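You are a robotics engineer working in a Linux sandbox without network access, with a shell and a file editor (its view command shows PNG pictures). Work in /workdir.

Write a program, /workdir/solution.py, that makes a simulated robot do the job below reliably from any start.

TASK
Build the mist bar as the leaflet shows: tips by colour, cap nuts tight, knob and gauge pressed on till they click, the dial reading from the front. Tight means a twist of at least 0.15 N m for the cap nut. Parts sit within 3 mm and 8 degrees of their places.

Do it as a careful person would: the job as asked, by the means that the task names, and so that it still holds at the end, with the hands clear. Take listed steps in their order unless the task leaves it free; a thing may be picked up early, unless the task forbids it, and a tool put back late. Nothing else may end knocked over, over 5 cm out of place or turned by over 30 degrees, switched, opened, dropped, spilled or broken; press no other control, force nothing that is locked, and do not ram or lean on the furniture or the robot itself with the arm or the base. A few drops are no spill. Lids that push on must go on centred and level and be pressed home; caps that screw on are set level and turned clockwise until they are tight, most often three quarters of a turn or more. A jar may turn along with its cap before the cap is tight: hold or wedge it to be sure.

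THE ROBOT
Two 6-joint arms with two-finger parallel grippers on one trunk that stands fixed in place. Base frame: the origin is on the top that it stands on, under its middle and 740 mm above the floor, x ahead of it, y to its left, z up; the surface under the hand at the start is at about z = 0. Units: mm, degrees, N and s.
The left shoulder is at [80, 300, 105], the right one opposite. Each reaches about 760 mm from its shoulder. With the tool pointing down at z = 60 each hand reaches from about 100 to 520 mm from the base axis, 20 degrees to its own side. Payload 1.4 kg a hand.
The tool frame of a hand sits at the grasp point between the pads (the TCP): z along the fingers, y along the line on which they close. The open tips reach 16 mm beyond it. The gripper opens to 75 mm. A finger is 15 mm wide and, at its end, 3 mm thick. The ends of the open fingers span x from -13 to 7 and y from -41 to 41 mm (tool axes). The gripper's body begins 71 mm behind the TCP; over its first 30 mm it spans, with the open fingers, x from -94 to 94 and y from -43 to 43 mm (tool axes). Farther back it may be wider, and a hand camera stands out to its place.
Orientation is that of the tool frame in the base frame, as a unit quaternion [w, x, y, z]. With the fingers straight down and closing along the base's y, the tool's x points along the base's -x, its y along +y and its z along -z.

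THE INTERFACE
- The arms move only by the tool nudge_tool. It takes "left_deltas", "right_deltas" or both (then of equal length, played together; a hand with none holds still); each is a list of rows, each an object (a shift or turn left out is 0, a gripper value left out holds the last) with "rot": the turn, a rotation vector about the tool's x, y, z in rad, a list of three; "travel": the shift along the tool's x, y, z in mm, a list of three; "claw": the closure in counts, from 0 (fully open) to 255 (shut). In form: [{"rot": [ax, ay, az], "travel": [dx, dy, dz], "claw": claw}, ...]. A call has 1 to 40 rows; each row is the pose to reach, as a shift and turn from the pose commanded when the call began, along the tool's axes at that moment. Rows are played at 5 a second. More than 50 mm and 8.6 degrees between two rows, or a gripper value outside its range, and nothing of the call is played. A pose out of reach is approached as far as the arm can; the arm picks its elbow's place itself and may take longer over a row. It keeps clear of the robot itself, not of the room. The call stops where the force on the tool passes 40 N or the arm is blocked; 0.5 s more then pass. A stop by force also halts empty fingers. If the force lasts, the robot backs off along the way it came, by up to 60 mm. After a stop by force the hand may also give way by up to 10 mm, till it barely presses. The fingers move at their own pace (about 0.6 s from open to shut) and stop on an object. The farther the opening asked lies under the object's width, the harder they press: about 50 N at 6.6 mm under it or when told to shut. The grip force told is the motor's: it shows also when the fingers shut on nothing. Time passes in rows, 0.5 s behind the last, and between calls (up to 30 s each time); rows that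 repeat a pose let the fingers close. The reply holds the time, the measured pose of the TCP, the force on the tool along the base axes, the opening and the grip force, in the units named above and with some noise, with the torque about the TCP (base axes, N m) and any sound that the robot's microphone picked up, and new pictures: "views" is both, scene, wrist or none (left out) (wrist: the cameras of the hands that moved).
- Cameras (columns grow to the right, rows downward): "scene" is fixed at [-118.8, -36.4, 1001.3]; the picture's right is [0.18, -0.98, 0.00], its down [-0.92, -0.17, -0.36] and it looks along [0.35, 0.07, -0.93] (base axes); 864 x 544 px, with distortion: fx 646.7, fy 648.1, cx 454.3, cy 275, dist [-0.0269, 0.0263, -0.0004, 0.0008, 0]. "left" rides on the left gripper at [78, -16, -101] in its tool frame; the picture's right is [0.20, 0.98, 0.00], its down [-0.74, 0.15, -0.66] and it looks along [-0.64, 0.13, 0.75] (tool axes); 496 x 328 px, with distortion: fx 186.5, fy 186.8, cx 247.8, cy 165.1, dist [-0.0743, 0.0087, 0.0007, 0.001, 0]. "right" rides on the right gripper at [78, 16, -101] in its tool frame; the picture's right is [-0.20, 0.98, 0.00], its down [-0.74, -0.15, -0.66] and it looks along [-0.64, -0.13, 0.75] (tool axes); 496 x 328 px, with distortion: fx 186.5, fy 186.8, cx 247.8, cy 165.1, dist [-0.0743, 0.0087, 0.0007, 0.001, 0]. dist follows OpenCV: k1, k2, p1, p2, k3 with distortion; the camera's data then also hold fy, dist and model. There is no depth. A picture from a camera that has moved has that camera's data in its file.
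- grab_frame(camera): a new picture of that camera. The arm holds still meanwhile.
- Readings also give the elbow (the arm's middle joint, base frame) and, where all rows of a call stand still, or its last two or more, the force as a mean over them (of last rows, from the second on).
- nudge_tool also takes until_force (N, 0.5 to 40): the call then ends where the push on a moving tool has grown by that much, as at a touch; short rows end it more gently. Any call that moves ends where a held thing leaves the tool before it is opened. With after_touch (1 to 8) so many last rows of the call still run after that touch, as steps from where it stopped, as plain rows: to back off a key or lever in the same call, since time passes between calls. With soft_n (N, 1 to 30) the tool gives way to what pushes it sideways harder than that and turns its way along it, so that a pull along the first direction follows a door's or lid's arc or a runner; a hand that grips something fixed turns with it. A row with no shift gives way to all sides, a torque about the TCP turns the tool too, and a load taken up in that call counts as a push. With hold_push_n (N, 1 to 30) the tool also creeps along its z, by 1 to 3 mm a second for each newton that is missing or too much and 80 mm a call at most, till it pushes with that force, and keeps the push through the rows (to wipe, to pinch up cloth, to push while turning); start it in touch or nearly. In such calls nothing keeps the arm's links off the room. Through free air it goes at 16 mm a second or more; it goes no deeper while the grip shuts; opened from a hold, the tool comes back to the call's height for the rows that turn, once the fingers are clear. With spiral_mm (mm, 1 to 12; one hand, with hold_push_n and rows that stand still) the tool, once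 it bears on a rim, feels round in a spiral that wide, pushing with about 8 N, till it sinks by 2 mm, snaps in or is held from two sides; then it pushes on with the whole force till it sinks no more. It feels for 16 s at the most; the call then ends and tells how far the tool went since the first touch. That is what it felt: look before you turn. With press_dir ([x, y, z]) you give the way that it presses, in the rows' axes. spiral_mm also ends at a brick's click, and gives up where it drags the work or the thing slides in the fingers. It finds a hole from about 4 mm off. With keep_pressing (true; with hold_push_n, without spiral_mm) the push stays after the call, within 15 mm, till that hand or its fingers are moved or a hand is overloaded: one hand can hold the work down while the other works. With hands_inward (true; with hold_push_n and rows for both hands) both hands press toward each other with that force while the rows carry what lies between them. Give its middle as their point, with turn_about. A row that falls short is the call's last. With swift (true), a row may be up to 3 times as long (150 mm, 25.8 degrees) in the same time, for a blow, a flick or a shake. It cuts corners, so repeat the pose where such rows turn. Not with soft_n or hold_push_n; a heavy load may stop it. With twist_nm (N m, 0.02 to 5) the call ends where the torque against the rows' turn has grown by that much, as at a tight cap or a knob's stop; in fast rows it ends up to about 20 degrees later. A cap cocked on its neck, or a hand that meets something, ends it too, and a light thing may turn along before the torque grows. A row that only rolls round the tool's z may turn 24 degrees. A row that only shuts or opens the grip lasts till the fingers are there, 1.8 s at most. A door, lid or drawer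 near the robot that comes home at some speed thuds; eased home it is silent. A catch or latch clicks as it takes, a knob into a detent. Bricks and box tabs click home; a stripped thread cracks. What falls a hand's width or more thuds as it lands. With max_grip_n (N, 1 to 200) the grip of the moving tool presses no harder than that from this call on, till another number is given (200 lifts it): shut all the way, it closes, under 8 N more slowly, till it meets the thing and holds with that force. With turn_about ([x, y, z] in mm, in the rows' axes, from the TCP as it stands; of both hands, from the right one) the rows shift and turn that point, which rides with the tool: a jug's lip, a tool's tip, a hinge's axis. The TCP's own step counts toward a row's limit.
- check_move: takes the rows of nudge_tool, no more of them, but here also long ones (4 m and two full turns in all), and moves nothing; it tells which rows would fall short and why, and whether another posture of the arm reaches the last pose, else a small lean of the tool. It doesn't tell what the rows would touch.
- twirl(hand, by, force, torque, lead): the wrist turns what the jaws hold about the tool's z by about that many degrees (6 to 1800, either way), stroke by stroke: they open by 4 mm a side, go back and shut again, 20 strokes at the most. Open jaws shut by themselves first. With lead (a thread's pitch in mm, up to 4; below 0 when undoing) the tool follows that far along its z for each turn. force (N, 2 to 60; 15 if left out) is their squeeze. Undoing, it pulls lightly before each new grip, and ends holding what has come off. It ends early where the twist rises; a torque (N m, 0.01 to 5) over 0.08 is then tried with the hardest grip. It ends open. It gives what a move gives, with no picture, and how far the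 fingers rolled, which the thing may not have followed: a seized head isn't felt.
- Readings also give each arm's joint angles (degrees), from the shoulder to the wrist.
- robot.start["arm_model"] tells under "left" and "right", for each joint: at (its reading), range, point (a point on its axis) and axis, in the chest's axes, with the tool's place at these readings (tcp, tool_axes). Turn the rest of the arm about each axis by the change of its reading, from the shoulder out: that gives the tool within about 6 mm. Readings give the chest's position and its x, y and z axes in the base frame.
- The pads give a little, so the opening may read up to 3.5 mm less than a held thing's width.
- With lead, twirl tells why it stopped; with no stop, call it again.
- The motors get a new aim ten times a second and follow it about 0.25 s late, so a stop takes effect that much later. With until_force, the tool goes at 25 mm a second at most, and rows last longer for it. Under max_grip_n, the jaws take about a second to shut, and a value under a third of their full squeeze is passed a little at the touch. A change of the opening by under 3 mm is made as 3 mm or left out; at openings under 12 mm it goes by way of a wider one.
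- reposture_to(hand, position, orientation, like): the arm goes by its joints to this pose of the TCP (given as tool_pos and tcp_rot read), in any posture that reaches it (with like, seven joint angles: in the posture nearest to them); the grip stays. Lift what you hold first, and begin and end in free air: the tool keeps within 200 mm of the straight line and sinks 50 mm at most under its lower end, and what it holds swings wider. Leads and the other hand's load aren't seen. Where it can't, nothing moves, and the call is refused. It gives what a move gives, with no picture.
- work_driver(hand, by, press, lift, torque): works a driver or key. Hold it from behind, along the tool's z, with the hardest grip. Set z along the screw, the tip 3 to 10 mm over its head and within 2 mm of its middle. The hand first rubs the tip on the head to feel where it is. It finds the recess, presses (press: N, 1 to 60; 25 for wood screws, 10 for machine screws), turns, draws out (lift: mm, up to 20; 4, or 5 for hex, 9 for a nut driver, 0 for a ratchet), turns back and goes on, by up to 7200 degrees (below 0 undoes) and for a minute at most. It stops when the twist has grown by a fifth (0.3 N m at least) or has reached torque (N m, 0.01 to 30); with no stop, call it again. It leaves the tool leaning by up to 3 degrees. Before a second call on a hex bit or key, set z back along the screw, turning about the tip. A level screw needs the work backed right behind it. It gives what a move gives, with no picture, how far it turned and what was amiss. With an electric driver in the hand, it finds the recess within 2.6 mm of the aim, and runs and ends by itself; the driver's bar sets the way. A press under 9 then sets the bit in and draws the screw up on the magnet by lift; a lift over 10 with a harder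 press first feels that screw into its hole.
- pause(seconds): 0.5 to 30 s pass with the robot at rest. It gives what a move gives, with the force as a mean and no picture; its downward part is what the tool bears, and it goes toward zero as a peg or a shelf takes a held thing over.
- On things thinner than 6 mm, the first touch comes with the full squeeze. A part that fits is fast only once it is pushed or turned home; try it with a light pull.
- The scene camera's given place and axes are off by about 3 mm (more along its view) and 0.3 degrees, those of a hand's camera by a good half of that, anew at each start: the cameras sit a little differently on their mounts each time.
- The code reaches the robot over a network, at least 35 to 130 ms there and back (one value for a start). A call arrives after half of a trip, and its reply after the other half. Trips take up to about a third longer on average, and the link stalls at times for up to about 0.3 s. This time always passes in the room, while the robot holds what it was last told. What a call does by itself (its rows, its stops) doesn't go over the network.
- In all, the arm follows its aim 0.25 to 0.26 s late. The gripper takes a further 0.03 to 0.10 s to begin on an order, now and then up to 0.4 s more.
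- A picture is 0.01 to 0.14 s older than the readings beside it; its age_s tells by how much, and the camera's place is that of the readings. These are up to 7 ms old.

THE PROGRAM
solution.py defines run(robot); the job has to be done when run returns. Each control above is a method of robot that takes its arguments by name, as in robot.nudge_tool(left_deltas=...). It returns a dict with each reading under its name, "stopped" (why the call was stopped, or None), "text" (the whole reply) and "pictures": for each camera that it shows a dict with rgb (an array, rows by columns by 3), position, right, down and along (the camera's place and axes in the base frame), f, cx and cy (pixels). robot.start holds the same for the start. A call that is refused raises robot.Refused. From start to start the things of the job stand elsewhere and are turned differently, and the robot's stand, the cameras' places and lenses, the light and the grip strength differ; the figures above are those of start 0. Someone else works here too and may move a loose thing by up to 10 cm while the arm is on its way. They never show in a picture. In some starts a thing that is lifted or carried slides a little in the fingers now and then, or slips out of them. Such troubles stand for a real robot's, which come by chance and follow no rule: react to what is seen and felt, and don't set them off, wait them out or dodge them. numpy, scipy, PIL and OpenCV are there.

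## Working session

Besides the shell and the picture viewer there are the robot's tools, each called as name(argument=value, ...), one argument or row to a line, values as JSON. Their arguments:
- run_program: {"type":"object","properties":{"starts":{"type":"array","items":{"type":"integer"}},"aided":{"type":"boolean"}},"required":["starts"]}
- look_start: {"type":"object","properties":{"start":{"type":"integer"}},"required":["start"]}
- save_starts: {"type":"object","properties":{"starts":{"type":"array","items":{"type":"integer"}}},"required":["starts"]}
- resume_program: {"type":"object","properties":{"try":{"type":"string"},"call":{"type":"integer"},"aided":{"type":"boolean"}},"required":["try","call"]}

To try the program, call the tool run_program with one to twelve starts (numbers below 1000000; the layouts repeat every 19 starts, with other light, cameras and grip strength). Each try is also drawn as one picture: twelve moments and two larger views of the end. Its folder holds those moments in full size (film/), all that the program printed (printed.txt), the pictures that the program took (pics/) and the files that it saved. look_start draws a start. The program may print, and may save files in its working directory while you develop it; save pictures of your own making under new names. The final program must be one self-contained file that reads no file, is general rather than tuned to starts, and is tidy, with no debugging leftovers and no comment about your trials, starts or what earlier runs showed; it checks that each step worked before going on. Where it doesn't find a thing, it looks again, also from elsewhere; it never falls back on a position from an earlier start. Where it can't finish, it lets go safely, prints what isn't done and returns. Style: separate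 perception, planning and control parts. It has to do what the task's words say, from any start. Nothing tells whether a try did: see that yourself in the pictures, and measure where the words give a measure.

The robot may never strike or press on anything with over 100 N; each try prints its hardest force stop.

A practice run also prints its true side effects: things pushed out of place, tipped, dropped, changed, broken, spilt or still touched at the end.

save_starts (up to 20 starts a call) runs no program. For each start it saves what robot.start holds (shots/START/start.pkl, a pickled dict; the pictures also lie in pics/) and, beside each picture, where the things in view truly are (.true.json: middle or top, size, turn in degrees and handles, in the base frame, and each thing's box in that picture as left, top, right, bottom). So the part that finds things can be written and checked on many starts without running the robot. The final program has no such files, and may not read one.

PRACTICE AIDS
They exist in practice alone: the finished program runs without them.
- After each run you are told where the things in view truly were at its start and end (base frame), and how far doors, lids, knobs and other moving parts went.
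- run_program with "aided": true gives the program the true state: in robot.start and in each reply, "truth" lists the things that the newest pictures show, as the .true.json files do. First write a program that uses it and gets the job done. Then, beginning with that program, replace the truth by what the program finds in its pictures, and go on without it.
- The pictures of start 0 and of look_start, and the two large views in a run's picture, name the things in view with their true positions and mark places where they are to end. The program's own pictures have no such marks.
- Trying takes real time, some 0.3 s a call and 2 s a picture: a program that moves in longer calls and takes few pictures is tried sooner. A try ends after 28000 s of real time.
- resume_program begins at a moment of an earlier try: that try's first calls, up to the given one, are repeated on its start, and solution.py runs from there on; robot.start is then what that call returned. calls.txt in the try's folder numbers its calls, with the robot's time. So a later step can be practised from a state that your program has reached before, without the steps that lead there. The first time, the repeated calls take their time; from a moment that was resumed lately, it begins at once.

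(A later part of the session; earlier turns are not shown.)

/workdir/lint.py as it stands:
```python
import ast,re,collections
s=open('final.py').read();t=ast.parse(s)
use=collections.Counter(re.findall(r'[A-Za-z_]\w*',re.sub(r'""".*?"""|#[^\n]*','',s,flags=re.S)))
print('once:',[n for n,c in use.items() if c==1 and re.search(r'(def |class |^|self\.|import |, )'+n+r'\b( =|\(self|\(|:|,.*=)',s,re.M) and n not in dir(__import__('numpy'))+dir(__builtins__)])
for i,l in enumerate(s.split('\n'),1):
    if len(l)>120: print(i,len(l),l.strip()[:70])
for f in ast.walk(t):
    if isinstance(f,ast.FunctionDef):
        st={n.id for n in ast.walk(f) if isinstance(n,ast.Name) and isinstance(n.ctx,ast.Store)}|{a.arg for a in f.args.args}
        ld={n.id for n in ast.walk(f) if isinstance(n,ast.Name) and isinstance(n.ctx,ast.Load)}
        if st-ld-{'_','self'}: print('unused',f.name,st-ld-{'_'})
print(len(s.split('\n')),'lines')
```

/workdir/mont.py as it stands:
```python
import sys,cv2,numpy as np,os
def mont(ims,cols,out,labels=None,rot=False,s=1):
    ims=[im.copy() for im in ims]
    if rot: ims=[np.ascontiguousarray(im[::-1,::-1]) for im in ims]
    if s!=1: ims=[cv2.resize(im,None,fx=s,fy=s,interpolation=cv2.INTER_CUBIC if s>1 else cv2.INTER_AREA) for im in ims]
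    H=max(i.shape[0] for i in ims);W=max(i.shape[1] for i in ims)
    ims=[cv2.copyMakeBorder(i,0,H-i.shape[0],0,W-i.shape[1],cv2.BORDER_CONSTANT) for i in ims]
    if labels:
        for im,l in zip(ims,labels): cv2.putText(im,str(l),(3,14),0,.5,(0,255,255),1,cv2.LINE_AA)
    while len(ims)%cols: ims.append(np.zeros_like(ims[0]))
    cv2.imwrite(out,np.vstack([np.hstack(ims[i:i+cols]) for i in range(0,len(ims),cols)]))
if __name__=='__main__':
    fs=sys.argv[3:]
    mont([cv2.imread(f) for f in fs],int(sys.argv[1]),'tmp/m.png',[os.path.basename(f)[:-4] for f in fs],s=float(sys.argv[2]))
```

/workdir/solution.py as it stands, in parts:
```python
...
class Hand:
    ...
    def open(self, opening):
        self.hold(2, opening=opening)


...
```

run_program(
  starts=[93,94,95,96,97,98,99,100,101,102],
)

```text
start 93: the program ran to its end; ended at 1173 s after 696 calls; force stops 0; side effects: none; picture: runs/051_start93/film.png
truly, at the start (base frame, mm): green strainer middle [242.0, -187.0, 18.0], turned -21.0 degrees; black seal middle [204.0, 198.0, 14.0], turned -111.0 degrees; red spray tip middle [284.0, -379.0, 13.0], turned -99.0 degrees; green strainer middle [366.0, 173.0, 18.0], turned -162.0 degrees; black seal middle [184.0, 147.0, 14.0], turned -111.0 degrees; yellow spray tip middle [304.0, -256.0, 13.0], turned -124.0 degrees; green strainer middle [281.0, -207.0, 18.0], turned -28.0 degrees; black seal middle [165.0, 95.0, 14.0], turned -111.0 degrees; blue spray tip middle [292.0, -325.0, 13.0], turned -99.0 degrees; cap nut middle [270.0, 5.0, 13.0], turned -105.0 degrees; cap nut middle [294.0, -54.0, 13.0], turned -114.0 degrees; cap nut middle [258.0, -135.0, 13.0], turned -26.0 degrees; orange valve knob middle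 [319.0, 241.0, 9.0], turned 88.0 degrees; pressure gauge middle [345.0, -374.0, 23.0], turned -99.0 degrees; tip board middle [324.0, -330.0, 7.0], turned -99.0 degrees; strainer board middle [209.0, 137.0, 9.0], turned -111.0 degrees
truly, at the end (base frame, mm): red spray tip middle [377.0, 0.0, 66.0], turned -56.0 degrees; yellow spray tip middle [377.0, -60.0, 66.0], turned -66.0 degrees; blue spray tip middle [377.0, -120.0, 66.0], turned -56.0 degrees; cap nut middle [377.0, 0.0, 51.0], turned -179.0 degrees; cap nut middle [377.0, -120.0, 51.0], turned -145.0 degrees; cap nut middle [377.0, -60.0, 51.0], turned -43.0 degrees; orange valve knob middle [377.0, 65.0, 57.0], turned 148.0 degrees; pressure gauge middle [377.0, -185.0, 53.0], turned -90.0 degrees; tip board middle [324.0, -330.0, 7.0], turned -99.0 degrees; strainer board middle [209.0, 137.0, 9.0], turned -111.0 degrees

start 94: the program ran to its end; ended at 1161 s after 696 calls; force stops 0; side effects: none; picture: runs/051_start94/film.png
truly, at the start (base frame, mm): green strainer middle [236.0, -83.0, 18.0], turned 18.0 degrees; black seal middle [189.0, 101.0, 14.0], turned -86.0 degrees; red spray tip middle [192.0, -427.0, 13.0], turned 167.0 degrees; green strainer middle [139.0, -22.0, 18.0], turned 68.0 degrees; black seal middle [193.0, 46.0, 14.0], turned -86.0 degrees; yellow spray tip middle [189.0, -340.0, 13.0], turned -80.0 degrees; green strainer middle [372.0, 4.0, 18.0], turned -160.0 degrees; black seal middle [196.0, -8.0, 14.0], turned -86.0 degrees; blue spray tip middle [198.0, -394.0, 13.0], turned -80.0 degrees; brass valve spool middle [120.0, -120.0, 19.0], turned 92.0 degrees; cap nut middle [171.0, -101.0, 13.0], turned -26.0 degrees; cap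 nut middle [252.0, -137.0, 13.0], turned -96.0 degrees; orange valve knob middle [353.0, 217.0, 9.0], turned -82.0 degrees; pressure gauge middle [264.0, -423.0, 23.0], turned -80.0 degrees; leaflet middle [531.0, -229.0, 133.0], turned -85.0 degrees; tip board middle [230.0, -388.0, 7.0], turned -80.0 degrees
truly, at the end (base frame, mm): red spray tip middle [327.0, -100.0, 66.0], turned -99.0 degrees; yellow spray tip middle [327.0, -161.0, 66.0], turned -113.0 degrees; blue spray tip middle [327.0, -220.0, 66.0], turned 36.0 degrees; cap nut middle [327.0, -100.0, 51.0], turned -43.0 degrees; cap nut middle [327.0, -160.0, 51.0], turned -123.0 degrees; cap nut middle [327.0, -220.0, 51.0], turned -145.0 degrees; orange valve knob middle [327.0, -35.0, 57.0], turned -112.0 degrees; pressure gauge middle [327.0, -285.0, 53.0], turned -90.0 degrees; tip board middle [230.0, -388.0, 7.0], turned -80.0 degrees; leaflet middle [531.0, -229.0, 133.0], turned -85.0 degrees; strainer board middle [218.0, 48.0, 9.0], turned -86.0 degrees

start 95: the program ran to its end; ended at 1321 s after 788 calls; force stops 0; side effects: none; picture: runs/051_start95/film.png
truly, at the start (base frame, mm): green strainer middle [447.0, 53.0, 18.0], turned 67.0 degrees; black seal middle [138.0, 180.0, 14.0], turned -104.0 degrees; red spray tip middle [247.0, -274.0, 13.0], turned -104.0 degrees; green strainer middle [157.0, 232.0, 8.0], turned 3.0 degrees; yellow spray tip middle [274.0, -187.0, 13.0], turned 83.0 degrees; green strainer middle [334.0, 148.0, 18.0], turned -13.0 degrees; blue spray tip middle [260.0, -221.0, 13.0], turned -104.0 degrees; cap nut middle [277.0, 121.0, 13.0], turned -172.0 degrees; cap nut middle [277.0, 33.0, 13.0], turned -97.0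 degrees; cap nut middle [252.0, -33.0, 13.0], turned 89.0 degrees; orange valve knob middle [387.0, 363.0, 9.0], turned 127.0 degrees; pressure gauge middle [309.0, -274.0, 23.0], turned -104.0 degrees; tip board middle [291.0, -229.0, 7.0], turned -104.0 degrees; leaflet middle [576.0, 98.0, 133.0], turned -89.0 degrees; strainer board middle [149.0, 120.0, 9.0], turned -104.0 degrees
truly, at the end (base frame, mm): red spray tip middle [376.0, 100.0, 66.0], turned -3.0 degrees; yellow spray tip middle [376.0, 40.0, 66.0], turned 81.0 degrees; blue spray tip middle [377.0, -21.0, 66.0], turned -48.0 degrees; cap nut middle [377.0, 100.0, 51.0], turned 162.0 degrees; cap nut middle [377.0, -20.0, 51.0], turned -170.0 degrees; cap nut middle [377.0, 40.0, 51.0], turned 64.0 degrees; orange valve knob middle [377.0, 165.0, 57.0], turned 97.0 degrees; tip board middle [291.0, -229.0, 7.0], turned -104.0 degrees; strainer board middle [149.0, 120.0, 9.0], turned -105.0 degrees; leaflet middle [576.0, 98.0, 133.0], turned -89.0 degrees

start 96: the program ran to its end; ended at 1498 s after 815 calls; force stops 0; side effects: none; picture: runs/051_start96/film.png
truly, at the start (base frame, mm): green strainer middle [434.0, 304.0, 18.0], turned -176.0 degrees; red spray tip middle [319.0, -376.0, 13.0], turned -111.0 degrees; green strainer middle [109.0, 73.0, 18.0], turned -130.0 degrees; yellow spray tip middle [138.0, -48.0, 9.0], turned 26.0 degrees; green strainer middle [429.0, 164.0, 18.0], turned 99.0 degrees; black seal middle [232.0, 85.0, 14.0], turned -90.0 degrees; blue spray tip middle [338.0, -324.0, 13.0], turned -111.0 degrees; brass valve spool middle [407.0, 92.0, 19.0], turned 137.0 degrees; cap nut middle [218.0, -3.0, 13.0], turned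 -151.0 degrees; cap nut middle [301.0, -69.0, 13.0], turned -87.0 degrees; cap nut middle [195.0, -59.0, 13.0], turned -86.0 degrees; orange valve knob middle [367.0, 204.0, 9.0], turned 110.0 degrees; pressure gauge middle [380.0, -383.0, 23.0], turned -111.0 degrees; tip board middle [368.0, -335.0, 7.0], turned -111.0 degrees; strainer board middle [258.0, 140.0, 9.0], turned -90.0 degrees; leaflet middle [578.0, 25.0, 133.0], turned -88.0 degrees
truly, at the end (base frame, mm): red spray tip middle [377.0, 0.0, 66.0], turned -68.0 degrees; yellow spray tip middle [377.0, -60.0, 66.0], turned -26.0 degrees; blue spray tip middle [377.0, -120.0, 66.0], turned -159.0 degrees; cap nut middle [377.0, 0.0, 51.0], turned -167.0 degrees; cap nut middle [377.0, -120.0, 51.0], turned -146.0 degrees; cap nut middle [377.0, -60.0, 51.0], turned -149.0 degrees; orange valve knob middle [377.0, 65.0, 57.0], turned 155.0 degrees; pressure gauge middle [377.0, -185.0, 53.0], turned -90.0 degrees; tip board middle [368.0, -335.0, 7.0], turned -111.0 degrees; strainer board middle [258.0, 140.0, 9.0], turned -90.0 degrees
Trying again, as the cap nut is not where it was.

start 97: the program ran to its end; ended at 1172 s after 688 calls; force stops 0; side effects: none; picture: runs/051_start97/film.png
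truly, at the start (base frame, mm): black seal middle [171.0, 293.0, 14.0], turned -86.0 degrees; red spray tip middle [201.0, -269.0, 13.0], turned -65.0 degrees; green strainer middle [281.0, 72.0, 18.0], turned 92.0 degrees; black seal middle [175.0, 238.0, 14.0], turned -86.0 degrees; yellow spray tip middle [155.0, -169.0, 13.0], turned -65.0 degrees; green strainer middle [399.0, 184.0, 18.0], turned -116.0 degrees; black seal middle [179.0, 183.0, 14.0], turned -86.0 degrees; blue spray tip middle [178.0, -219.0, 13.0], turned -65.0 degrees; brass valve spool middle [262.0, 33.0, 19.0], turned -176.0 degrees; cap nut middle [222.0, 103.0, 13.0], turned 81.0 degrees; cap nut middle [193.0, 44.0, 13.0], turned -98.0 degrees; cap nut middle [183.0, -43.0, 13.0], turned -111.0 degrees; orange valve knob middle [402.0, 328.0, 9.0], turned 136.0 degrees; pressure gauge middle [249.0, -231.0, 23.0], turned -65.0 degrees; leaflet middle [512.0, -76.0, 133.0], turned -99.0 degrees; tip board middle [207.0, -206.0, 7.0], turned -65.0 degrees
truly, at the end (base frame, mm): red spray tip middle [327.0, 100.0, 66.0], turned 57.0 degrees; yellow spray tip middle [327.0, 41.0, 66.0], turned -52.0 degrees; blue spray tip middle [326.0, -20.0, 66.0], turned 171.0 degrees; cap nut middle [327.0, 40.0, 51.0], turned 24.0 degrees; cap nut middle [327.0, 100.0, 51.0], turned -131.0 degrees; cap nut middle [327.0, -20.0, 51.0], turned -174.0 degrees; orange valve knob middle [327.0, 165.0, 57.0], turned 91.0 degrees; pressure gauge middle [327.0, -85.0, 53.0], turned -89.0 degrees; strainer board middle [201.0, 240.0, 9.0], turned -86.0 degrees; tip board middle [207.0, -206.0, 7.0], turned -65.0 degrees; leaflet middle [512.0, -76.0, 133.0], turned -99.0 degrees

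start 98: the program ran to its end; ended at 1187 s after 717 calls; force stops 0; side effects: none; picture: runs/051_start98/film.png
truly, at the start (base frame, mm): green strainer middle [140.0, 105.0, 18.0], turned 82.0 degrees; red spray tip middle [282.0, -473.0, 13.0], turned -96.0 degrees; green strainer middle [129.0, -39.0, 18.0], turned 82.0 degrees; yellow spray tip middle [294.0, -364.0, 13.0], turned -96.0 degrees; green strainer middle [133.0, 147.0, 18.0], turned 0.0 degrees; blue spray tip middle [288.0, -418.0, 13.0], turned -96.0 degrees; brass valve spool middle [174.0, -210.0, 19.0], turned 177.0 degrees; cap nut middle [241.0, -65.0, 13.0], turned 37.0 degrees; cap nut middle [261.0, -152.0, 13.0], turned -139.0 degrees; cap nut middle [312.0, -243.0, 13.0], turned -90.0 degrees; orange valve knob middle [397.0, 112.0, 9.0], turned 27.0 degrees; pressure gauge middle [343.0, -465.0, 23.0], turned -96.0 degrees; leaflet middle [534.0, -223.0, 133.0], turned -96.0 degrees; tip board middle [320.0, -422.0, 7.0], turned -96.0 degrees; strainer board middle [255.0, 66.0, 9.0], turned -101.0 degrees
truly, at the end (base frame, mm): red spray tip middle [376.0, -100.0, 66.0], turned 2.0 degrees; yellow spray tip middle [377.0, -161.0, 66.0], turned -106.0 degrees; blue spray tip middle [377.0, -220.0, 66.0], turned -56.0 degrees; cap nut middle [377.0, -160.0, 51.0], turned 0.0 degrees; cap nut middle [377.0, -100.0, 51.0], turned -127.0 degrees; cap nut middle [377.0, -220.0, 51.0], turned -146.0 degrees; orange valve knob middle [377.0, -35.0, 57.0], turned 12.0 degrees; pressure gauge middle [377.0, -285.0, 53.0], turned -89.0 degrees; tip board middle [320.0, -422.0, 7.0], turned -96.0 degrees; strainer board middle [255.0, 66.0, 9.0], turned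 -101.0 degrees; leaflet middle [534.0, -223.0, 133.0], turned -96.0 degrees

start 99: the program ran to its end; ended at 1317 s after 757 calls; force stops 0; side effects: none; picture: runs/051_start99/film.png
truly, at the start (base frame, mm): green strainer middle [166.0, -16.0, 18.0], turned 154.0 degrees; black seal middle [232.0, 195.0, 14.0], turned -90.0 degrees; red spray tip middle [285.0, -338.0, 13.0], turned -60.0 degrees; green strainer middle [171.0, 225.0, 18.0], turned -173.0 degrees; black seal middle [232.0, 140.0, 14.0], turned -90.0 degrees; green strainer middle [101.0, 19.0, 18.0], turned 72.0 degrees; black seal middle [232.0, 85.0, 14.0], turned -90.0 degrees; blue spray tip middle [257.0, -290.0, 13.0], turned -60.0 degrees; cap nut middle [257.0, -1.0, 13.0], turned -85.0 degrees; cap nut middle [271.0, -58.0, 13.0], turned -109.0 degrees; cap nut middle [213.0, -58.0, 13.0], turned -73.0 degrees; orange valve knob middle [282.0, 307.0, 9.0], turned 5.0 degrees; pressure gauge middle [329.0, -294.0, 23.0], turned -60.0 degrees; tip board middle [284.0, -274.0, 7.0], turned -60.0 degrees; strainer board middle [258.0, 140.0, 9.0], turned -90.0 degrees; leaflet middle [600.0, -57.0, 133.0], turned -91.0 degrees
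truly, at the end (base frame, mm): red spray tip middle [377.0, 0.0, 66.0], turned -31.0 degrees; yellow spray tip middle [376.0, -60.0, 66.0], turned -120.0 degrees; blue spray tip middle [377.0, -120.0, 66.0], turned 1.0 degrees; cap nut middle [377.0, 0.0, 51.0], turned -176.0 degrees; cap nut middle [377.0, -120.0, 51.0], turned -125.0 degrees; cap nut middle [377.0, -60.0, 51.0], turned -146.0 degrees; orange valve knob middle [377.0, 65.0, 57.0], turned -86.0 degrees; pressure gauge middle [377.0, -185.0, 53.0], turned -90.0 degrees; tip board middle [284.0, -274.0, 7.0], turned -60.0 degrees; strainer board middle [258.0, 140.0, 9.0], turned -90.0 degrees

start 100: the program ran to its end; ended at 1296 s after 741 calls; force stops 0; side effects: none; picture: runs/051_start100/film.png
truly, at the start (base frame, mm): green strainer middle [104.0, 122.0, 18.0], turned -28.0 degrees; red spray tip middle [191.0, -348.0, 13.0], turned -86.0 degrees; green strainer middle [384.0, 146.0, 18.0], turned -149.0 degrees; yellow spray tip middle [202.0, -261.0, 13.0], turned -166.0 degrees; green strainer middle [462.0, 92.0, 18.0], turned -54.0 degrees; black seal middle [249.0, 92.0, 14.0], turned -97.0 degrees; blue spray tip middle [187.0, -293.0, 13.0], turned -86.0 degrees; cap nut middle [247.0, 1.0, 13.0], turned -138.0 degrees; cap nut middle [276.0, -61.0, 13.0], turned -79.0 degrees; cap nut middle [211.0, -89.0, 13.0], turned -100.0 degrees; orange valve knob middle [494.0, 164.0, 9.0], turned 89.0 degrees; pressure gauge middle [250.0, -329.0, 23.0], turned -86.0 degrees; tip board middle [219.0, -291.0, 7.0], turned -86.0 degrees; strainer board middle [282.0, 143.0, 9.0], turned -97.0 degrees; leaflet middle [599.0, -139.0, 133.0], turned -90.0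 degrees
truly, at the end (base frame, mm): red spray tip middle [377.0, 0.0, 66.0], turned 12.0 degrees; yellow spray tip middle [377.0, -61.0, 66.0], turned -114.0 degrees; blue spray tip middle [377.0, -120.0, 66.0], turned -76.0 degrees; cap nut middle [377.0, 0.0, 51.0], turned -157.0 degrees; cap nut middle [377.0, -60.0, 51.0], turned -91.0 degrees; cap nut middle [377.0, -120.0, 51.0], turned 165.0 degrees; orange valve knob middle [377.0, 65.0, 57.0], turned 74.0 degrees; pressure gauge middle [377.0, -185.0, 53.0], turned -90.0 degrees; tip board middle [219.0, -291.0, 7.0], turned -86.0 degrees; strainer board middle [282.0, 143.0, 9.0], turned -97.0 degrees; leaflet middle [599.0, -139.0, 133.0], turned -90.0 degrees
Trying again, as the cap nut is not where it was.

start 101: the program ran to its end; ended at 1246 s after 755 calls; force stops 0; side effects: none; picture: runs/051_start101/film.png
truly, at the start (base frame, mm): green strainer middle [219.0, 121.0, 18.0], turned -95.0 degrees; black seal middle [174.0, 294.0, 14.0], turned -68.0 degrees; red spray tip middle [187.0, -241.0, 13.0], turned -101.0 degrees; green strainer middle [413.0, 38.0, 18.0], turned -81.0 degrees; black seal middle [195.0, 243.0, 14.0], turned -68.0 degrees; yellow spray tip middle [180.0, -31.0, 9.0], turned -100.0 degrees; green strainer middle [253.0, 95.0, 18.0], turned 175.0 degrees; black seal middle [216.0, 193.0, 14.0], turned -68.0 degrees; blue spray tip middle [197.0, -187.0, 13.0], turned -101.0 degrees; brass valve spool middle [235.0, -84.0, 7.0], turned -11.0 degrees; cap nut middle [294.0, 94.0, 13.0], turned -87.0 degrees; cap nut middle [237.0, 39.0, 13.0], turned -72.0 degrees; cap nut middle [291.0, -59.0, 13.0], turned -107.0 degrees;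 orange valve knob middle [360.0, 413.0, 9.0], turned -179.0 degrees; pressure gauge middle [249.0, -237.0, 23.0], turned -101.0 degrees; strainer board middle [219.0, 253.0, 9.0], turned -68.0 degrees
truly, at the end (base frame, mm): red spray tip middle [377.0, 100.0, 66.0], turned -159.0 degrees; yellow spray tip middle [376.0, 40.0, 66.0], turned -72.0 degrees; blue spray tip middle [377.0, -20.0, 66.0], turned -74.0 degrees; cap nut middle [377.0, 40.0, 51.0], turned -130.0 degrees; cap nut middle [377.0, 100.0, 51.0], turned -93.0 degrees; cap nut middle [377.0, -20.0, 51.0], turned -143.0 degrees; orange valve knob middle [377.0, 165.0, 57.0], turned 135.0 degrees; pressure gauge middle [377.0, -85.0, 53.0], turned -90.0 degrees; strainer board middle [219.0, 253.0, 9.0], turned -68.0 degrees; tip board middle [229.0, -193.0, 7.0], turned -101.0 degrees; leaflet middle [560.0, 137.0, 133.0], turned -85.0 degrees

start 102: the program ran to its end; ended at 1194 s after 716 calls; force stops 0; side effects: none; picture: runs/051_start102/film.png
truly, at the start (base frame, mm): green strainer middle [107.0, 180.0, 18.0], turned -64.0 degrees; red spray tip middle [319.0, -384.0, 13.0], turned -112.0 degrees; green strainer middle [362.0, 184.0, 18.0], turned -144.0 degrees; yellow spray tip middle [211.0, -136.0, 9.0], turned 85.0 degrees; green strainer middle [82.0, 113.0, 18.0], turned -75.0 degrees; blue spray tip middle [355.0, -333.0, 13.0], turned -68.0 degrees; brass valve spool middle [221.0, -239.0, 19.0], turned -146.0 degrees; cap nut middle [295.0, -1.0, 13.0], turned -99.0 degrees; cap nut middle [270.0, -59.0, 13.0], turned 16.0 degrees; cap nut middle [296.0, -198.0, 13.0], turned -112.0 degrees; orange valve knob middle [427.0, 153.0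, 9.0], turned 162.0 degrees; pressure gauge middle [381.0, -393.0, 23.0], turned -112.0 degrees; tip board middle [369.0, -345.0, 7.0], turned -112.0 degrees; strainer board middle [258.0, 140.0, 9.0], turned -90.0 degrees; leaflet middle [609.0, 18.0, 133.0], turned -90.0 degrees
truly, at the end (base frame, mm): red spray tip middle [377.0, 0.0, 66.0], turned -99.0 degrees; yellow spray tip middle [377.0, -60.0, 66.0], turned 67.0 degrees; blue spray tip middle [377.0, -120.0, 66.0], turned -101.0 degrees; cap nut middle [377.0, 0.0, 51.0], turned -130.0 degrees; cap nut middle [377.0, -60.0, 51.0], turned -74.0 degrees; cap nut middle [377.0, -120.0, 51.0], turned -166.0 degrees; orange valve knob middle [377.0, 65.0, 57.0], turned 148.0 degrees; pressure gauge middle [377.0, -185.0, 53.0], turned -91.0 degrees; tip board middle [369.0, -345.0, 7.0], turned -112.0 degrees; strainer board middle [258.0, 140.0, 9.0], turned -90.0 degrees
```

```bash
cd /workdir; python mont.py 1 1.3 $(ls runs/051_start95/pics/*.png | tail -1)
```

```text
(no output)
```

View /workdir/tmp/m.png

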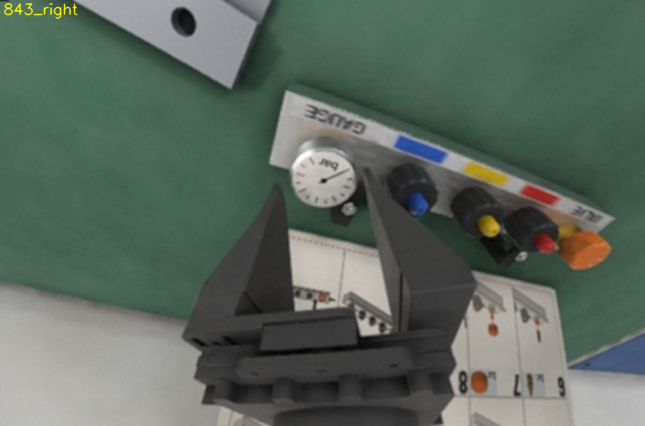

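run_program(
  starts=[103,104,105,106,107,108,109,186,111,205],
)

```text
start 103: the program ran to its end; ended at 1199 s after 700 calls; force stops 0; side effects: none; picture: runs/052_start103/film.png
truly, at the start (base frame, mm): green strainer middle [469.0, 177.0, 18.0], turned -158.0 degrees; red spray tip middle [228.0, -423.0, 13.0], turned -100.0 degrees; black seal middle [199.0, 101.0, 14.0], turned -95.0 degrees; yellow spray tip middle [234.0, -297.0, 13.0], turned 76.0 degrees; green strainer middle [366.0, 161.0, 18.0], turned 31.0 degrees; black seal middle [194.0, 46.0, 14.0], turned -95.0 degrees; blue spray tip middle [227.0, -355.0, 13.0], turned -165.0 degrees; brass valve spool middle [273.0, -75.0, 19.0], turned 56.0 degrees; cap nut middle [180.0, -43.0, 13.0], turned -85.0 degrees; cap nut middle [232.0, -229.0, 13.0], turned 95.0 degrees; cap nut middle [224.0, -142.0, 13.0], turned -87.0 degrees; orange valve knob middle [400.0, 78.0, 9.0], turned -121.0 degrees; pressure gauge middle [290.0, -419.0, 23.0], turned -100.0 degrees; tip board middle [269.0, -374.0, 7.0], turned -100.0 degrees; leaflet middle [564.0, -186.0, 133.0], turned -88.0 degrees; strainer board middle [225.0, 98.0, 9.0], turned -95.0 degrees
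truly, at the end (base frame, mm): red spray tip middle [326.0, -50.0, 66.0], turned -17.0 degrees; yellow spray tip middle [327.0, -110.0, 66.0], turned 132.0 degrees; blue spray tip middle [327.0, -170.0, 66.0], turned -97.0 degrees; cap nut middle [327.0, -50.0, 51.0], turned -166.0 degrees; cap nut middle [327.0, -170.0, 51.0], turned 86.0 degrees; cap nut middle [327.0, -110.0, 51.0], turned -99.0 degrees; orange valve knob middle [327.0, 15.0, 57.0], turned -91.0 degrees; pressure gauge middle [327.0, -235.0, 53.0], turned -90.0 degrees; tip board middle [269.0, -374.0, 7.0], turned -100.0 degrees; strainer board middle [225.0, 98.0, 9.0], turned -95.0 degrees; leaflet middle [564.0, -186.0, 133.0], turned -88.0 degrees

start 104: the program ran to its end; ended at 1186 s after 713 calls; force stops 0; side effects: none; picture: runs/052_start104/film.png
truly, at the start (base frame, mm): green strainer middle [252.0, 205.0, 18.0], turned -67.0 degrees; black seal middle [216.0, 115.0, 14.0], turned -67.0 degrees; red spray tip middle [205.0, -439.0, 13.0], turned 17.0 degrees; green strainer middle [396.0, 164.0, 18.0], turned -158.0 degrees; black seal middle [237.0, 64.0, 14.0], turned -67.0 degrees; yellow spray tip middle [203.0, -328.0, 13.0], turned 32.0 degrees; green strainer middle [138.0, -139.0, 18.0], turned 76.0 degrees; black seal middle [258.0, 13.0, 14.0], turned -67.0 degrees; blue spray tip middle [204.0, -398.0, 13.0], turned -84.0 degrees; brass valve spool middle [307.0, -159.0, 19.0], turned -63.0 degrees; cap nut middle [216.0, -81.0, 13.0], turned -82.0 degrees; cap nut middle [245.0, -133.0, 13.0], turned -98.0 degrees; cap nut middle [263.0, -217.0, 13.0], turned -68.0 degrees; orange valve knob middle [378.0, 79.0, 9.0], turned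 92.0 degrees; pressure gauge middle [267.0, -432.0, 23.0], turned -84.0 degrees; leaflet middle [535.0, -208.0, 133.0], turned -95.0 degrees
truly, at the end (base frame, mm): red spray tip middle [377.0, -100.0, 66.0], turned 178.0 degrees; yellow spray tip middle [377.0, -160.0, 66.0], turned 30.0 degrees; blue spray tip middle [376.0, -220.0, 66.0], turned -120.0 degrees; cap nut middle [377.0, -160.0, 51.0], turned -161.0 degrees; cap nut middle [377.0, -100.0, 51.0], turned -164.0 degrees; cap nut middle [377.0, -220.0, 51.0], turned -148.0 degrees; orange valve knob middle [377.0, -35.0, 57.0], turned 77.0 degrees; pressure gauge middle [377.0, -285.0, 53.0], turned -91.0 degrees; tip board middle [235.0, -395.0, 7.0], turned -84.0 degrees; strainer board middle [261.0, 74.0, 9.0], turned -67.0 degrees; leaflet middle [535.0, -208.0, 133.0], turned -95.0 degrees

start 105: the program ran to its end; ended at 1226 s after 705 calls; force stops 0; side effects: none; picture: runs/052_start105/film.png
truly, at the start (base frame, mm): green strainer middle [148.0, -101.0, 18.0], turned -56.0 degrees; black seal middle [251.0, 93.0, 14.0], turned -92.0 degrees; red spray tip middle [276.0, -444.0, 13.0], turned -70.0 degrees; green strainer middle [167.0, -56.0, 18.0], turned -111.0 degrees; black seal middle [249.0, 38.0, 14.0], turned -92.0 degrees; green strainer middle [274.0, -85.0, 18.0], turned -6.0 degrees; black seal middle [247.0, -16.0, 14.0], turned -92.0 degrees; blue spray tip middle [257.0, -393.0, 13.0], turned -70.0 degrees; brass valve spool middle [165.0, -490.0, 19.0], turned 0.0 degrees; cap nut middle [213.0, -118.0, 13.0], turned -106.0 degrees; cap nut middle [301.0, -144.0, 13.0], turned 164.0 degrees; cap nut middle [288.0, -231.0,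 13.0], turned 135.0 degrees; orange valve knob middle [470.0, 128.0, 9.0], turned 179.0 degrees; pressure gauge middle [327.0, -410.0, 23.0], turned -70.0 degrees; tip board middle [287.0, -382.0, 7.0], turned -70.0 degrees; leaflet middle [625.0, -99.0, 133.0], turned -89.0 degrees
truly, at the end (base frame, mm): red spray tip middle [376.0, -100.0, 66.0], turned -12.0 degrees; yellow spray tip middle [377.0, -160.0, 66.0], turned -127.0 degrees; blue spray tip middle [377.0, -220.0, 66.0], turned -13.0 degrees; cap nut middle [377.0, -220.0, 51.0], turned -171.0 degrees; cap nut middle [377.0, -160.0, 51.0], turned 148.0 degrees; cap nut middle [377.0, -100.0, 51.0], turned 96.0 degrees; orange valve knob middle [377.0, -35.0, 57.0], turned 149.0 degrees; pressure gauge middle [377.0, -285.0, 53.0], turned -90.0 degrees; tip board middle [287.0, -382.0, 7.0], turned -70.0 degrees; strainer board middle [275.0, 37.0, 9.0], turned -92.0 degrees

start 106: the program ran to its end; ended at 1440 s after 841 calls; force stops 0; side effects: none; picture: runs/052_start106/film.png
truly, at the start (base frame, mm): green strainer middle [173.0, 456.0, 18.0], turned 79.0 degrees; black seal middle [242.0, 508.0, 14.0], turned -88.0 degrees; red spray tip middle [77.0, 101.0, 13.0], turned -110.0 degrees; green strainer middle [416.0, 314.0, 18.0], turned 137.0 degrees; black seal middle [245.0, 453.0, 14.0], turned -88.0 degrees; yellow spray tip middle [115.0, 204.0, 13.0], turned -110.0 degrees; green strainer middle [302.0, 309.0, 18.0], turned 96.0 degrees; black seal middle [247.0, 398.0, 14.0], turned -88.0 degrees; blue spray tip middle [93.0, 140.0, 13.0], turned 11.0 degrees; brass valve spool middle [281.0, -41.0, 19.0], turned 169.0 degrees; cap nut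 middle [212.0, 319.0, 13.0], turned -75.0 degrees; cap nut middle [282.0, 247.0, 13.0], turned -100.0 degrees; cap nut middle [289.0, 188.0, 13.0], turned -57.0 degrees; orange valve knob middle [389.0, 567.0, 9.0], turned 23.0 degrees; pressure gauge middle [139.0, 94.0, 23.0], turned -110.0 degrees; strainer board middle [271.0, 454.0, 9.0], turned -88.0 degrees
truly, at the end (base frame, mm): red spray tip middle [377.0, 300.0, 66.0], turned -72.0 degrees; yellow spray tip middle [376.0, 240.0, 66.0], turned -55.0 degrees; blue spray tip middle [377.0, 180.0, 66.0], turned 113.0 degrees; cap nut middle [377.0, 180.0, 51.0], turned 159.0 degrees; cap nut middle [377.0, 300.0, 51.0], turned -132.0 degrees; cap nut middle [377.0, 240.0, 51.0], turned -102.0 degrees; orange valve knob middle [377.0, 365.0, 57.0], turned 33.0 degrees; pressure gauge middle [377.0, 115.0, 53.0], turned -89.0 degrees; strainer board middle [271.0, 454.0, 9.0], turned -88.0 degrees; tip board middle [126.0, 141.0, 7.0], turned -110.0 degrees; leaflet middle [587.0, 366.0, 133.0], turned -84.0 degrees
Trying again, as the knob is not where it was.
Trying again, as the gauge can't be set down the way it is held.

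start 107: the program ran to its end; ended at 1234 s after 701 calls; force stops 0; side effects: none; picture: runs/052_start107/film.png
truly, at the start (base frame, mm): green strainer middle [130.0, 136.0, 18.0], turned 43.0 degrees; red spray tip middle [183.0, -313.0, 13.0], turned -87.0 degrees; green strainer middle [130.0, 0.0, 18.0], turned -113.0 degrees; black seal middle [199.0, 192.0, 14.0], turned -90.0 degrees; yellow spray tip middle [177.0, -203.0, 13.0], turned -87.0 degrees; green strainer middle [236.0, 87.0, 18.0], turned 176.0 degrees; black seal middle [199.0, 137.0, 14.0], turned -90.0 degrees; blue spray tip middle [180.0, -258.0, 13.0], turned -87.0 degrees; brass valve spool middle [147.0, -44.0, 19.0], turned 133.0 degrees; cap nut middle [204.0, 45.0, 13.0], turned 1.0 degrees; cap nut middle [256.0, -39.0, 13.0], turned -87.0 degrees; cap nut middle [243.0, -118.0, 13.0], turned -94.0 degrees; orange valve knob middle [335.0, 202.0, 9.0], turned 163.0 degrees; pressure gauge middle [242.0, -295.0, 23.0], turned -87.0 degrees; tip board middle [212.0, -256.0, 7.0], turned -87.0 degrees; strainer board middle [225.0, 192.0, 9.0], turned -90.0 degrees
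truly, at the end (base frame, mm): red spray tip middle [327.0, 50.0, 66.0], turned 45.0 degrees; yellow spray tip middle [327.0, -10.0, 66.0], turned -14.0 degrees; blue spray tip middle [327.0, -70.0, 66.0], turned 83.0 degrees; cap nut middle [327.0, 50.0, 51.0], turned -31.0 degrees; cap nut middle [327.0, -10.0, 51.0], turned -116.0 degrees; cap nut middle [327.0, -70.0, 51.0], turned -104.0 degrees; orange valve knob middle [327.0, 115.0, 57.0], turned 88.0 degrees; pressure gauge middle [327.0, -135.0, 53.0], turned -90.0 degrees; tip board middle [212.0, -256.0, 7.0], turned -87.0 degrees; strainer board middle [225.0, 192.0, 9.0], turned -90.0 degrees

start 108: the program ran to its end; ended at 1170 s after 703 calls; force stops 0; side effects: none; picture: runs/052_start108/film.png
truly, at the start (base frame, mm): green strainer middle [441.0, 40.0, 18.0], turned -13.0 degrees; black seal middle [232.0, 95.0, 14.0], turned -90.0 degrees; red spray tip middle [271.0, -475.0, 13.0], turned -94.0 degrees; green strainer middle [136.0, -26.0, 18.0], turned 101.0 degrees; black seal middle [232.0, 40.0, 14.0], turned -90.0 degrees; yellow spray tip middle [279.0, -365.0, 13.0], turned -94.0 degrees; green strainer middle [275.0, -79.0, 18.0], turned -15.0 degrees; black seal middle [232.0, -15.0, 14.0], turned -90.0 degrees; blue spray tip middle [275.0, -420.0, 13.0], turned -94.0 degrees; brass valve spool middle [99.0, -37.0, 19.0], turned 170.0 degrees; cap nut middle [208.0, -103.0, 13.0], turned -116.0 degrees; cap nut middle [292.0, -138.0, 13.0], turned -106.0 degrees; cap nut middle [201.0, -172.0, 13.0], turned -69.0 degrees; orange valve knob middle [393.0, 122.0, 9.0], turned -57.0 degrees; pressure gauge middle [332.0, -464.0, 23.0], turned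 -94.0 degrees; leaflet middle [552.0, -276.0, 133.0], turned -97.0 degrees
truly, at the end (base frame, mm): red spray tip middle [377.0, -100.0, 66.0], turned -10.0 degrees; yellow spray tip middle [377.0, -160.0, 66.0], turned -80.0 degrees; blue spray tip middle [377.0, -220.0, 66.0], turned -112.0 degrees; cap nut middle [377.0, -220.0, 51.0], turned 148.0 degrees; cap nut middle [377.0, -160.0, 51.0], turned -142.0 degrees; cap nut middle [377.0, -100.0, 51.0], turned -89.0 degrees; orange valve knob middle [377.0, -35.0, 57.0], turned -72.0 degrees; pressure gauge middle [377.0, -285.0, 53.0], turned -90.0 degrees; tip board middle [307.0, -422.0, 7.0], turned -94.0 degrees; leaflet middle [552.0, -276.0, 133.0], turned -97.0 degrees; strainer board middle [258.0, 40.0, 9.0], turned -90.0 degrees

start 109: the program ran to its end; ended at 1249 s after 723 calls; force stops 0; side effects: none; picture: runs/052_start109/film.png
truly, at the start (base frame, mm): green strainer middle [282.0, 129.0, 18.0], turned -11.0 degrees; black seal middle [171.0, 297.0, 14.0], turned -94.0 degrees; red spray tip middle [234.0, -234.0, 13.0], turned -89.0 degrees; green strainer middle [474.0, 98.0, 18.0], turned 11.0 degrees; black seal middle [167.0, 242.0, 14.0], turned -94.0 degrees; yellow spray tip middle [232.0, -124.0, 13.0], turned -89.0 degrees; green strainer middle [165.0, 40.0, 18.0], turned 10.0 degrees; black seal middle [163.0, 187.0, 14.0], turned -94.0 degrees; blue spray tip middle [248.0, -188.0, 13.0], turned 92.0 degrees; brass valve spool middle [124.0, 10.0, 19.0], turned 115.0 degrees; cap nut middle [306.0, 174.0, 13.0], turned -86.0 degrees; cap nut middle [254.0, 68.0, 13.0], turned -103.0 degrees; cap nut middle [242.0, -44.0, 13.0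], turned -103.0 degrees; orange valve knob middle [334.0, 279.0, 9.0], turned -131.0 degrees; pressure gauge middle [293.0, -218.0, 23.0], turned -89.0 degrees; tip board middle [265.0, -178.0, 7.0], turned -89.0 degrees
truly, at the end (base frame, mm): red spray tip middle [377.0, 101.0, 66.0], turned -16.0 degrees; yellow spray tip middle [377.0, 40.0, 66.0], turned -94.0 degrees; blue spray tip middle [377.0, -20.0, 66.0], turned 133.0 degrees; cap nut middle [377.0, 100.0, 51.0], turned -150.0 degrees; cap nut middle [377.0, -20.0, 51.0], turned -172.0 degrees; cap nut middle [377.0, 40.0, 51.0], turned -130.0 degrees; orange valve knob middle [377.0, 165.0, 57.0], turned -146.0 degrees; pressure gauge middle [377.0, -85.0, 53.0], turned -89.0 degrees; strainer board middle [193.0, 240.0, 9.0], turned -94.0 degrees; tip board middle [265.0, -178.0, 7.0], turned -89.0 degrees

start 186: the program ran to its end; ended at 1382 s after 746 calls; force stops 0; side effects: none; picture: runs/052_start186/film.png
truly, at the start (base frame, mm): green strainer middle [155.0, 194.0, 18.0], turned -177.0 degrees; black seal middle [232.0, 245.0, 14.0], turned -90.0 degrees; red spray tip middle [155.0, -241.0, 13.0], turned -152.0 degrees; green strainer middle [195.0, 9.0, 18.0], turned 89.0 degrees; black seal middle [232.0, 190.0, 14.0], turned -90.0 degrees; yellow spray tip middle [176.0, -65.0, 9.0], turned -82.0 degrees; green strainer middle [375.0, 212.0, 18.0], turned -165.0 degrees; black seal middle [232.0, 135.0, 14.0], turned -90.0 degrees; blue spray tip middle [179.0, -216.0, 13.0], turned -115.0 degrees; brass valve spool middle [160.0, 131.0, 19.0], turned -12.0 degrees; cap nut middle [291.0, 54.0, 13.0], turned -100.0 degrees; cap nut middle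 [283.0, 1.0, 13.0], turned -76.0 degrees; cap nut middle [288.0, -67.0, 13.0], turned -75.0 degrees; orange valve knob middle [392.0, 276.0, 9.0], turned -105.0 degrees; pressure gauge middle [216.0, -278.0, 23.0], turned -115.0 degrees; strainer board middle [258.0, 190.0, 9.0], turned -90.0 degrees
truly, at the end (base frame, mm): red spray tip middle [376.0, 50.0, 66.0], turned -59.0 degrees; yellow spray tip middle [377.0, -10.0, 66.0], turned -96.0 degrees; blue spray tip middle [377.0, -70.0, 66.0], turned 118.0 degrees; cap nut middle [377.0, 50.0, 51.0], turned -127.0 degrees; cap nut middle [377.0, -70.0, 51.0], turned -170.0 degrees; cap nut middle [377.0, -10.0, 51.0], turned -133.0 degrees; orange valve knob middle [377.0, 115.0, 57.0], turned -135.0 degrees; pressure gauge middle [377.0, -135.0, 53.0], turned -90.0 degrees; tip board middle [208.0, -230.0, 7.0], turned -115.0 degrees; strainer board middle [258.0, 190.0, 9.0], turned -90.0 degrees; leaflet middle [586.0, 108.0, 133.0], turned -80.0 degrees
Trying again, as the red tip is not where it was.

start 111: the program ran to its end; ended at 1360 s after 763 calls; force stops 0; side effects: none; picture: runs/052_start111/film.png
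truly, at the start (base frame, mm): green strainer middle [395.0, 123.0, 18.0], turned 84.0 degrees; black seal middle [154.0, 238.0, 14.0], turned -95.0 degrees; red spray tip middle [180.0, -275.0, 13.0], turned -88.0 degrees; green strainer middle [92.0, -76.0, 18.0], turned -159.0 degrees; black seal middle [149.0, 183.0, 14.0], turned -95.0 degrees; yellow spray tip middle [161.0, -69.0, 9.0], turned 72.0 degrees; green strainer middle [287.0, -104.0, 18.0], turned 158.0 degrees; black seal middle [144.0, 129.0, 14.0], turned -95.0 degrees; blue spray tip middle [198.0, -237.0, 13.0], turned 92.0 degrees; brass valve spool middle [324.0, -225.0, 19.0], turned -30.0 degrees; cap nut middle [171.0, 46.0, 13.0], turned -114.0 degrees; cap nut middle [191.0, -15.0, 13.0], turned -83.0 degrees; cap nut middle [255.0, -51.0, 13.0], turned -91.0 degrees; orange valve knob middle [298.0, 239.0, 9.0], turned 119.0 degrees; pressure gauge middle [240.0, -258.0, 23.0], turned -88.0 degrees; tip board middle [210.0, -219.0, 7.0], turned -88.0 degrees
truly, at the end (base frame, mm): red spray tip middle [327.0, 50.0, 66.0], turned 11.0 degrees; yellow spray tip middle [326.0, -10.0, 66.0], turned 90.0 degrees; blue spray tip middle [327.0, -70.0, 66.0], turned 43.0 degrees; cap nut middle [327.0, -10.0, 51.0], turned 157.0 degrees; cap nut middle [327.0, 50.0, 51.0], turned -25.0 degrees; cap nut middle [327.0, -70.0, 51.0], turned -117.0 degrees; orange valve knob middle [327.0, 115.0, 57.0], turned 89.0 degrees; pressure gauge middle [327.0, -135.0, 53.0], turned -90.0 degrees; tip board middle [210.0, -219.0, 7.0], turned -88.0 degrees; strainer board middle [175.0, 181.0, 9.0], turned -95.0 degrees
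Trying again, as the yellow tip is not where it was.

start 205: the program ran to its end; ended at 1232 s after 742 calls; force stops 0; side effects: none; picture: runs/052_start205/film.png
truly, at the start (base frame, mm): green strainer middle [155.0, 194.0, 18.0], turned -177.0 degrees; black seal middle [232.0, 245.0, 14.0], turned -90.0 degrees; green strainer middle [195.0, 9.0, 18.0], turned 89.0 degrees; black seal middle [232.0, 190.0, 14.0], turned -90.0 degrees; yellow spray tip middle [176.0, -65.0, 9.0], turned -82.0 degrees; green strainer middle [375.0, 212.0, 18.0], turned -165.0 degrees; black seal middle [232.0, 135.0, 14.0], turned -90.0 degrees; brass valve spool middle [160.0, 131.0, 19.0], turned -12.0 degrees; cap nut middle [291.0, 54.0, 13.0], turned -100.0 degrees; cap nut middle [283.0, 1.0, 13.0], turned -76.0 degrees; orange valve knob middle [392.0, 276.0, 9.0], turned -105.0 degrees; pressure gauge middle [216.0, -278.0, 23.0], turned -115.0 degrees; strainer board middle [258.0, 190.0, 9.0], turned -90.0 degrees; tip board middle [208.0, -230.0, 7.0], turned -115.0 degrees; leaflet middle [586.0, 108.0, 133.0], turned -80.0 degrees
truly, at the end (base frame, mm): red spray tip middle [377.0, 50.0, 66.0], turned -49.0 degrees; yellow spray tip middle [377.0, -10.0, 66.0], turned -73.0 degrees; blue spray tip middle [377.0, -70.0, 66.0], turned 121.0 degrees; cap nut middle [377.0, 50.0, 51.0], turned -114.0 degrees; cap nut middle [377.0, -70.0, 51.0], turned -176.0 degrees; cap nut middle [377.0, -10.0, 51.0], turned -65.0 degrees; orange valve knob middle [377.0, 115.0, 57.0], turned -105.0 degrees; pressure gauge middle [377.0, -135.0, 53.0], turned -90.0 degrees; tip board middle [208.0, -230.0, 7.0], turned -115.0 degrees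; strainer board middle [258.0, 190.0, 9.0], turned -90.0 degrees; leaflet middle [586.0, 108.0, 133.0], turned -80.0 degrees
```

```bash
cd /workdir; cmp solution.py bak/final_051.py && cmp solution.py runs/052_start205/solution.py && echo "delivered file = tested file"; python lint.py; grep -c "#DEV\|truth\|open(\"\|pickle" solution.py; for d in runs/05[12]_*; do [ -s $d/printed.txt ] && echo "${d##*start}: $(tr '\n' ' ' < $d/printed.txt)"; done; python - <<'E'
import glob,os,cv2
from mont import mont
fs=[f for f in sorted(glob.glob('runs/052_start106/pics/*.png')) if int(os.path.basename(f)[:3])>745]
fs=fs[::max(1,len(fs)//20)][:20]
mont([cv2.imread(f)[10:250,110:390] for f in fs],5,'tmp/m.png',[os.path.basename(f)[:-4] for f in fs],rot=True,s=0.9)
E
```

```text
delivered file = tested file
once: ['run']
2519 lines
0
100: Trying again, as the cap nut is not where it was. 
96: Trying again, as the cap nut is not where it was. 
106: Trying again, as the knob is not where it was. Trying again, as the gauge can't be set down the way it is held. 
111: Trying again, as the yellow tip is not where it was. 
186: Trying again, as the red tip is not where it was. 
```

View /workdir/tmp/m.png

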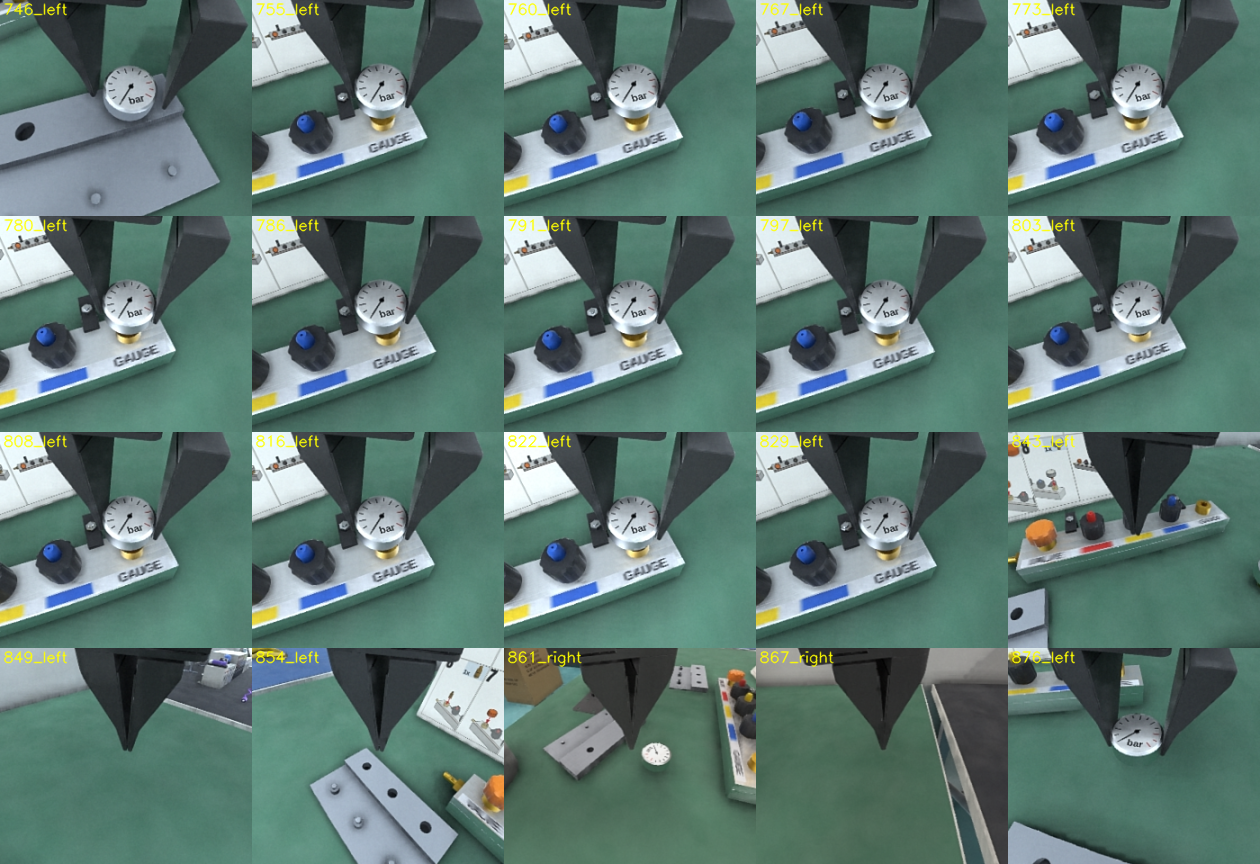

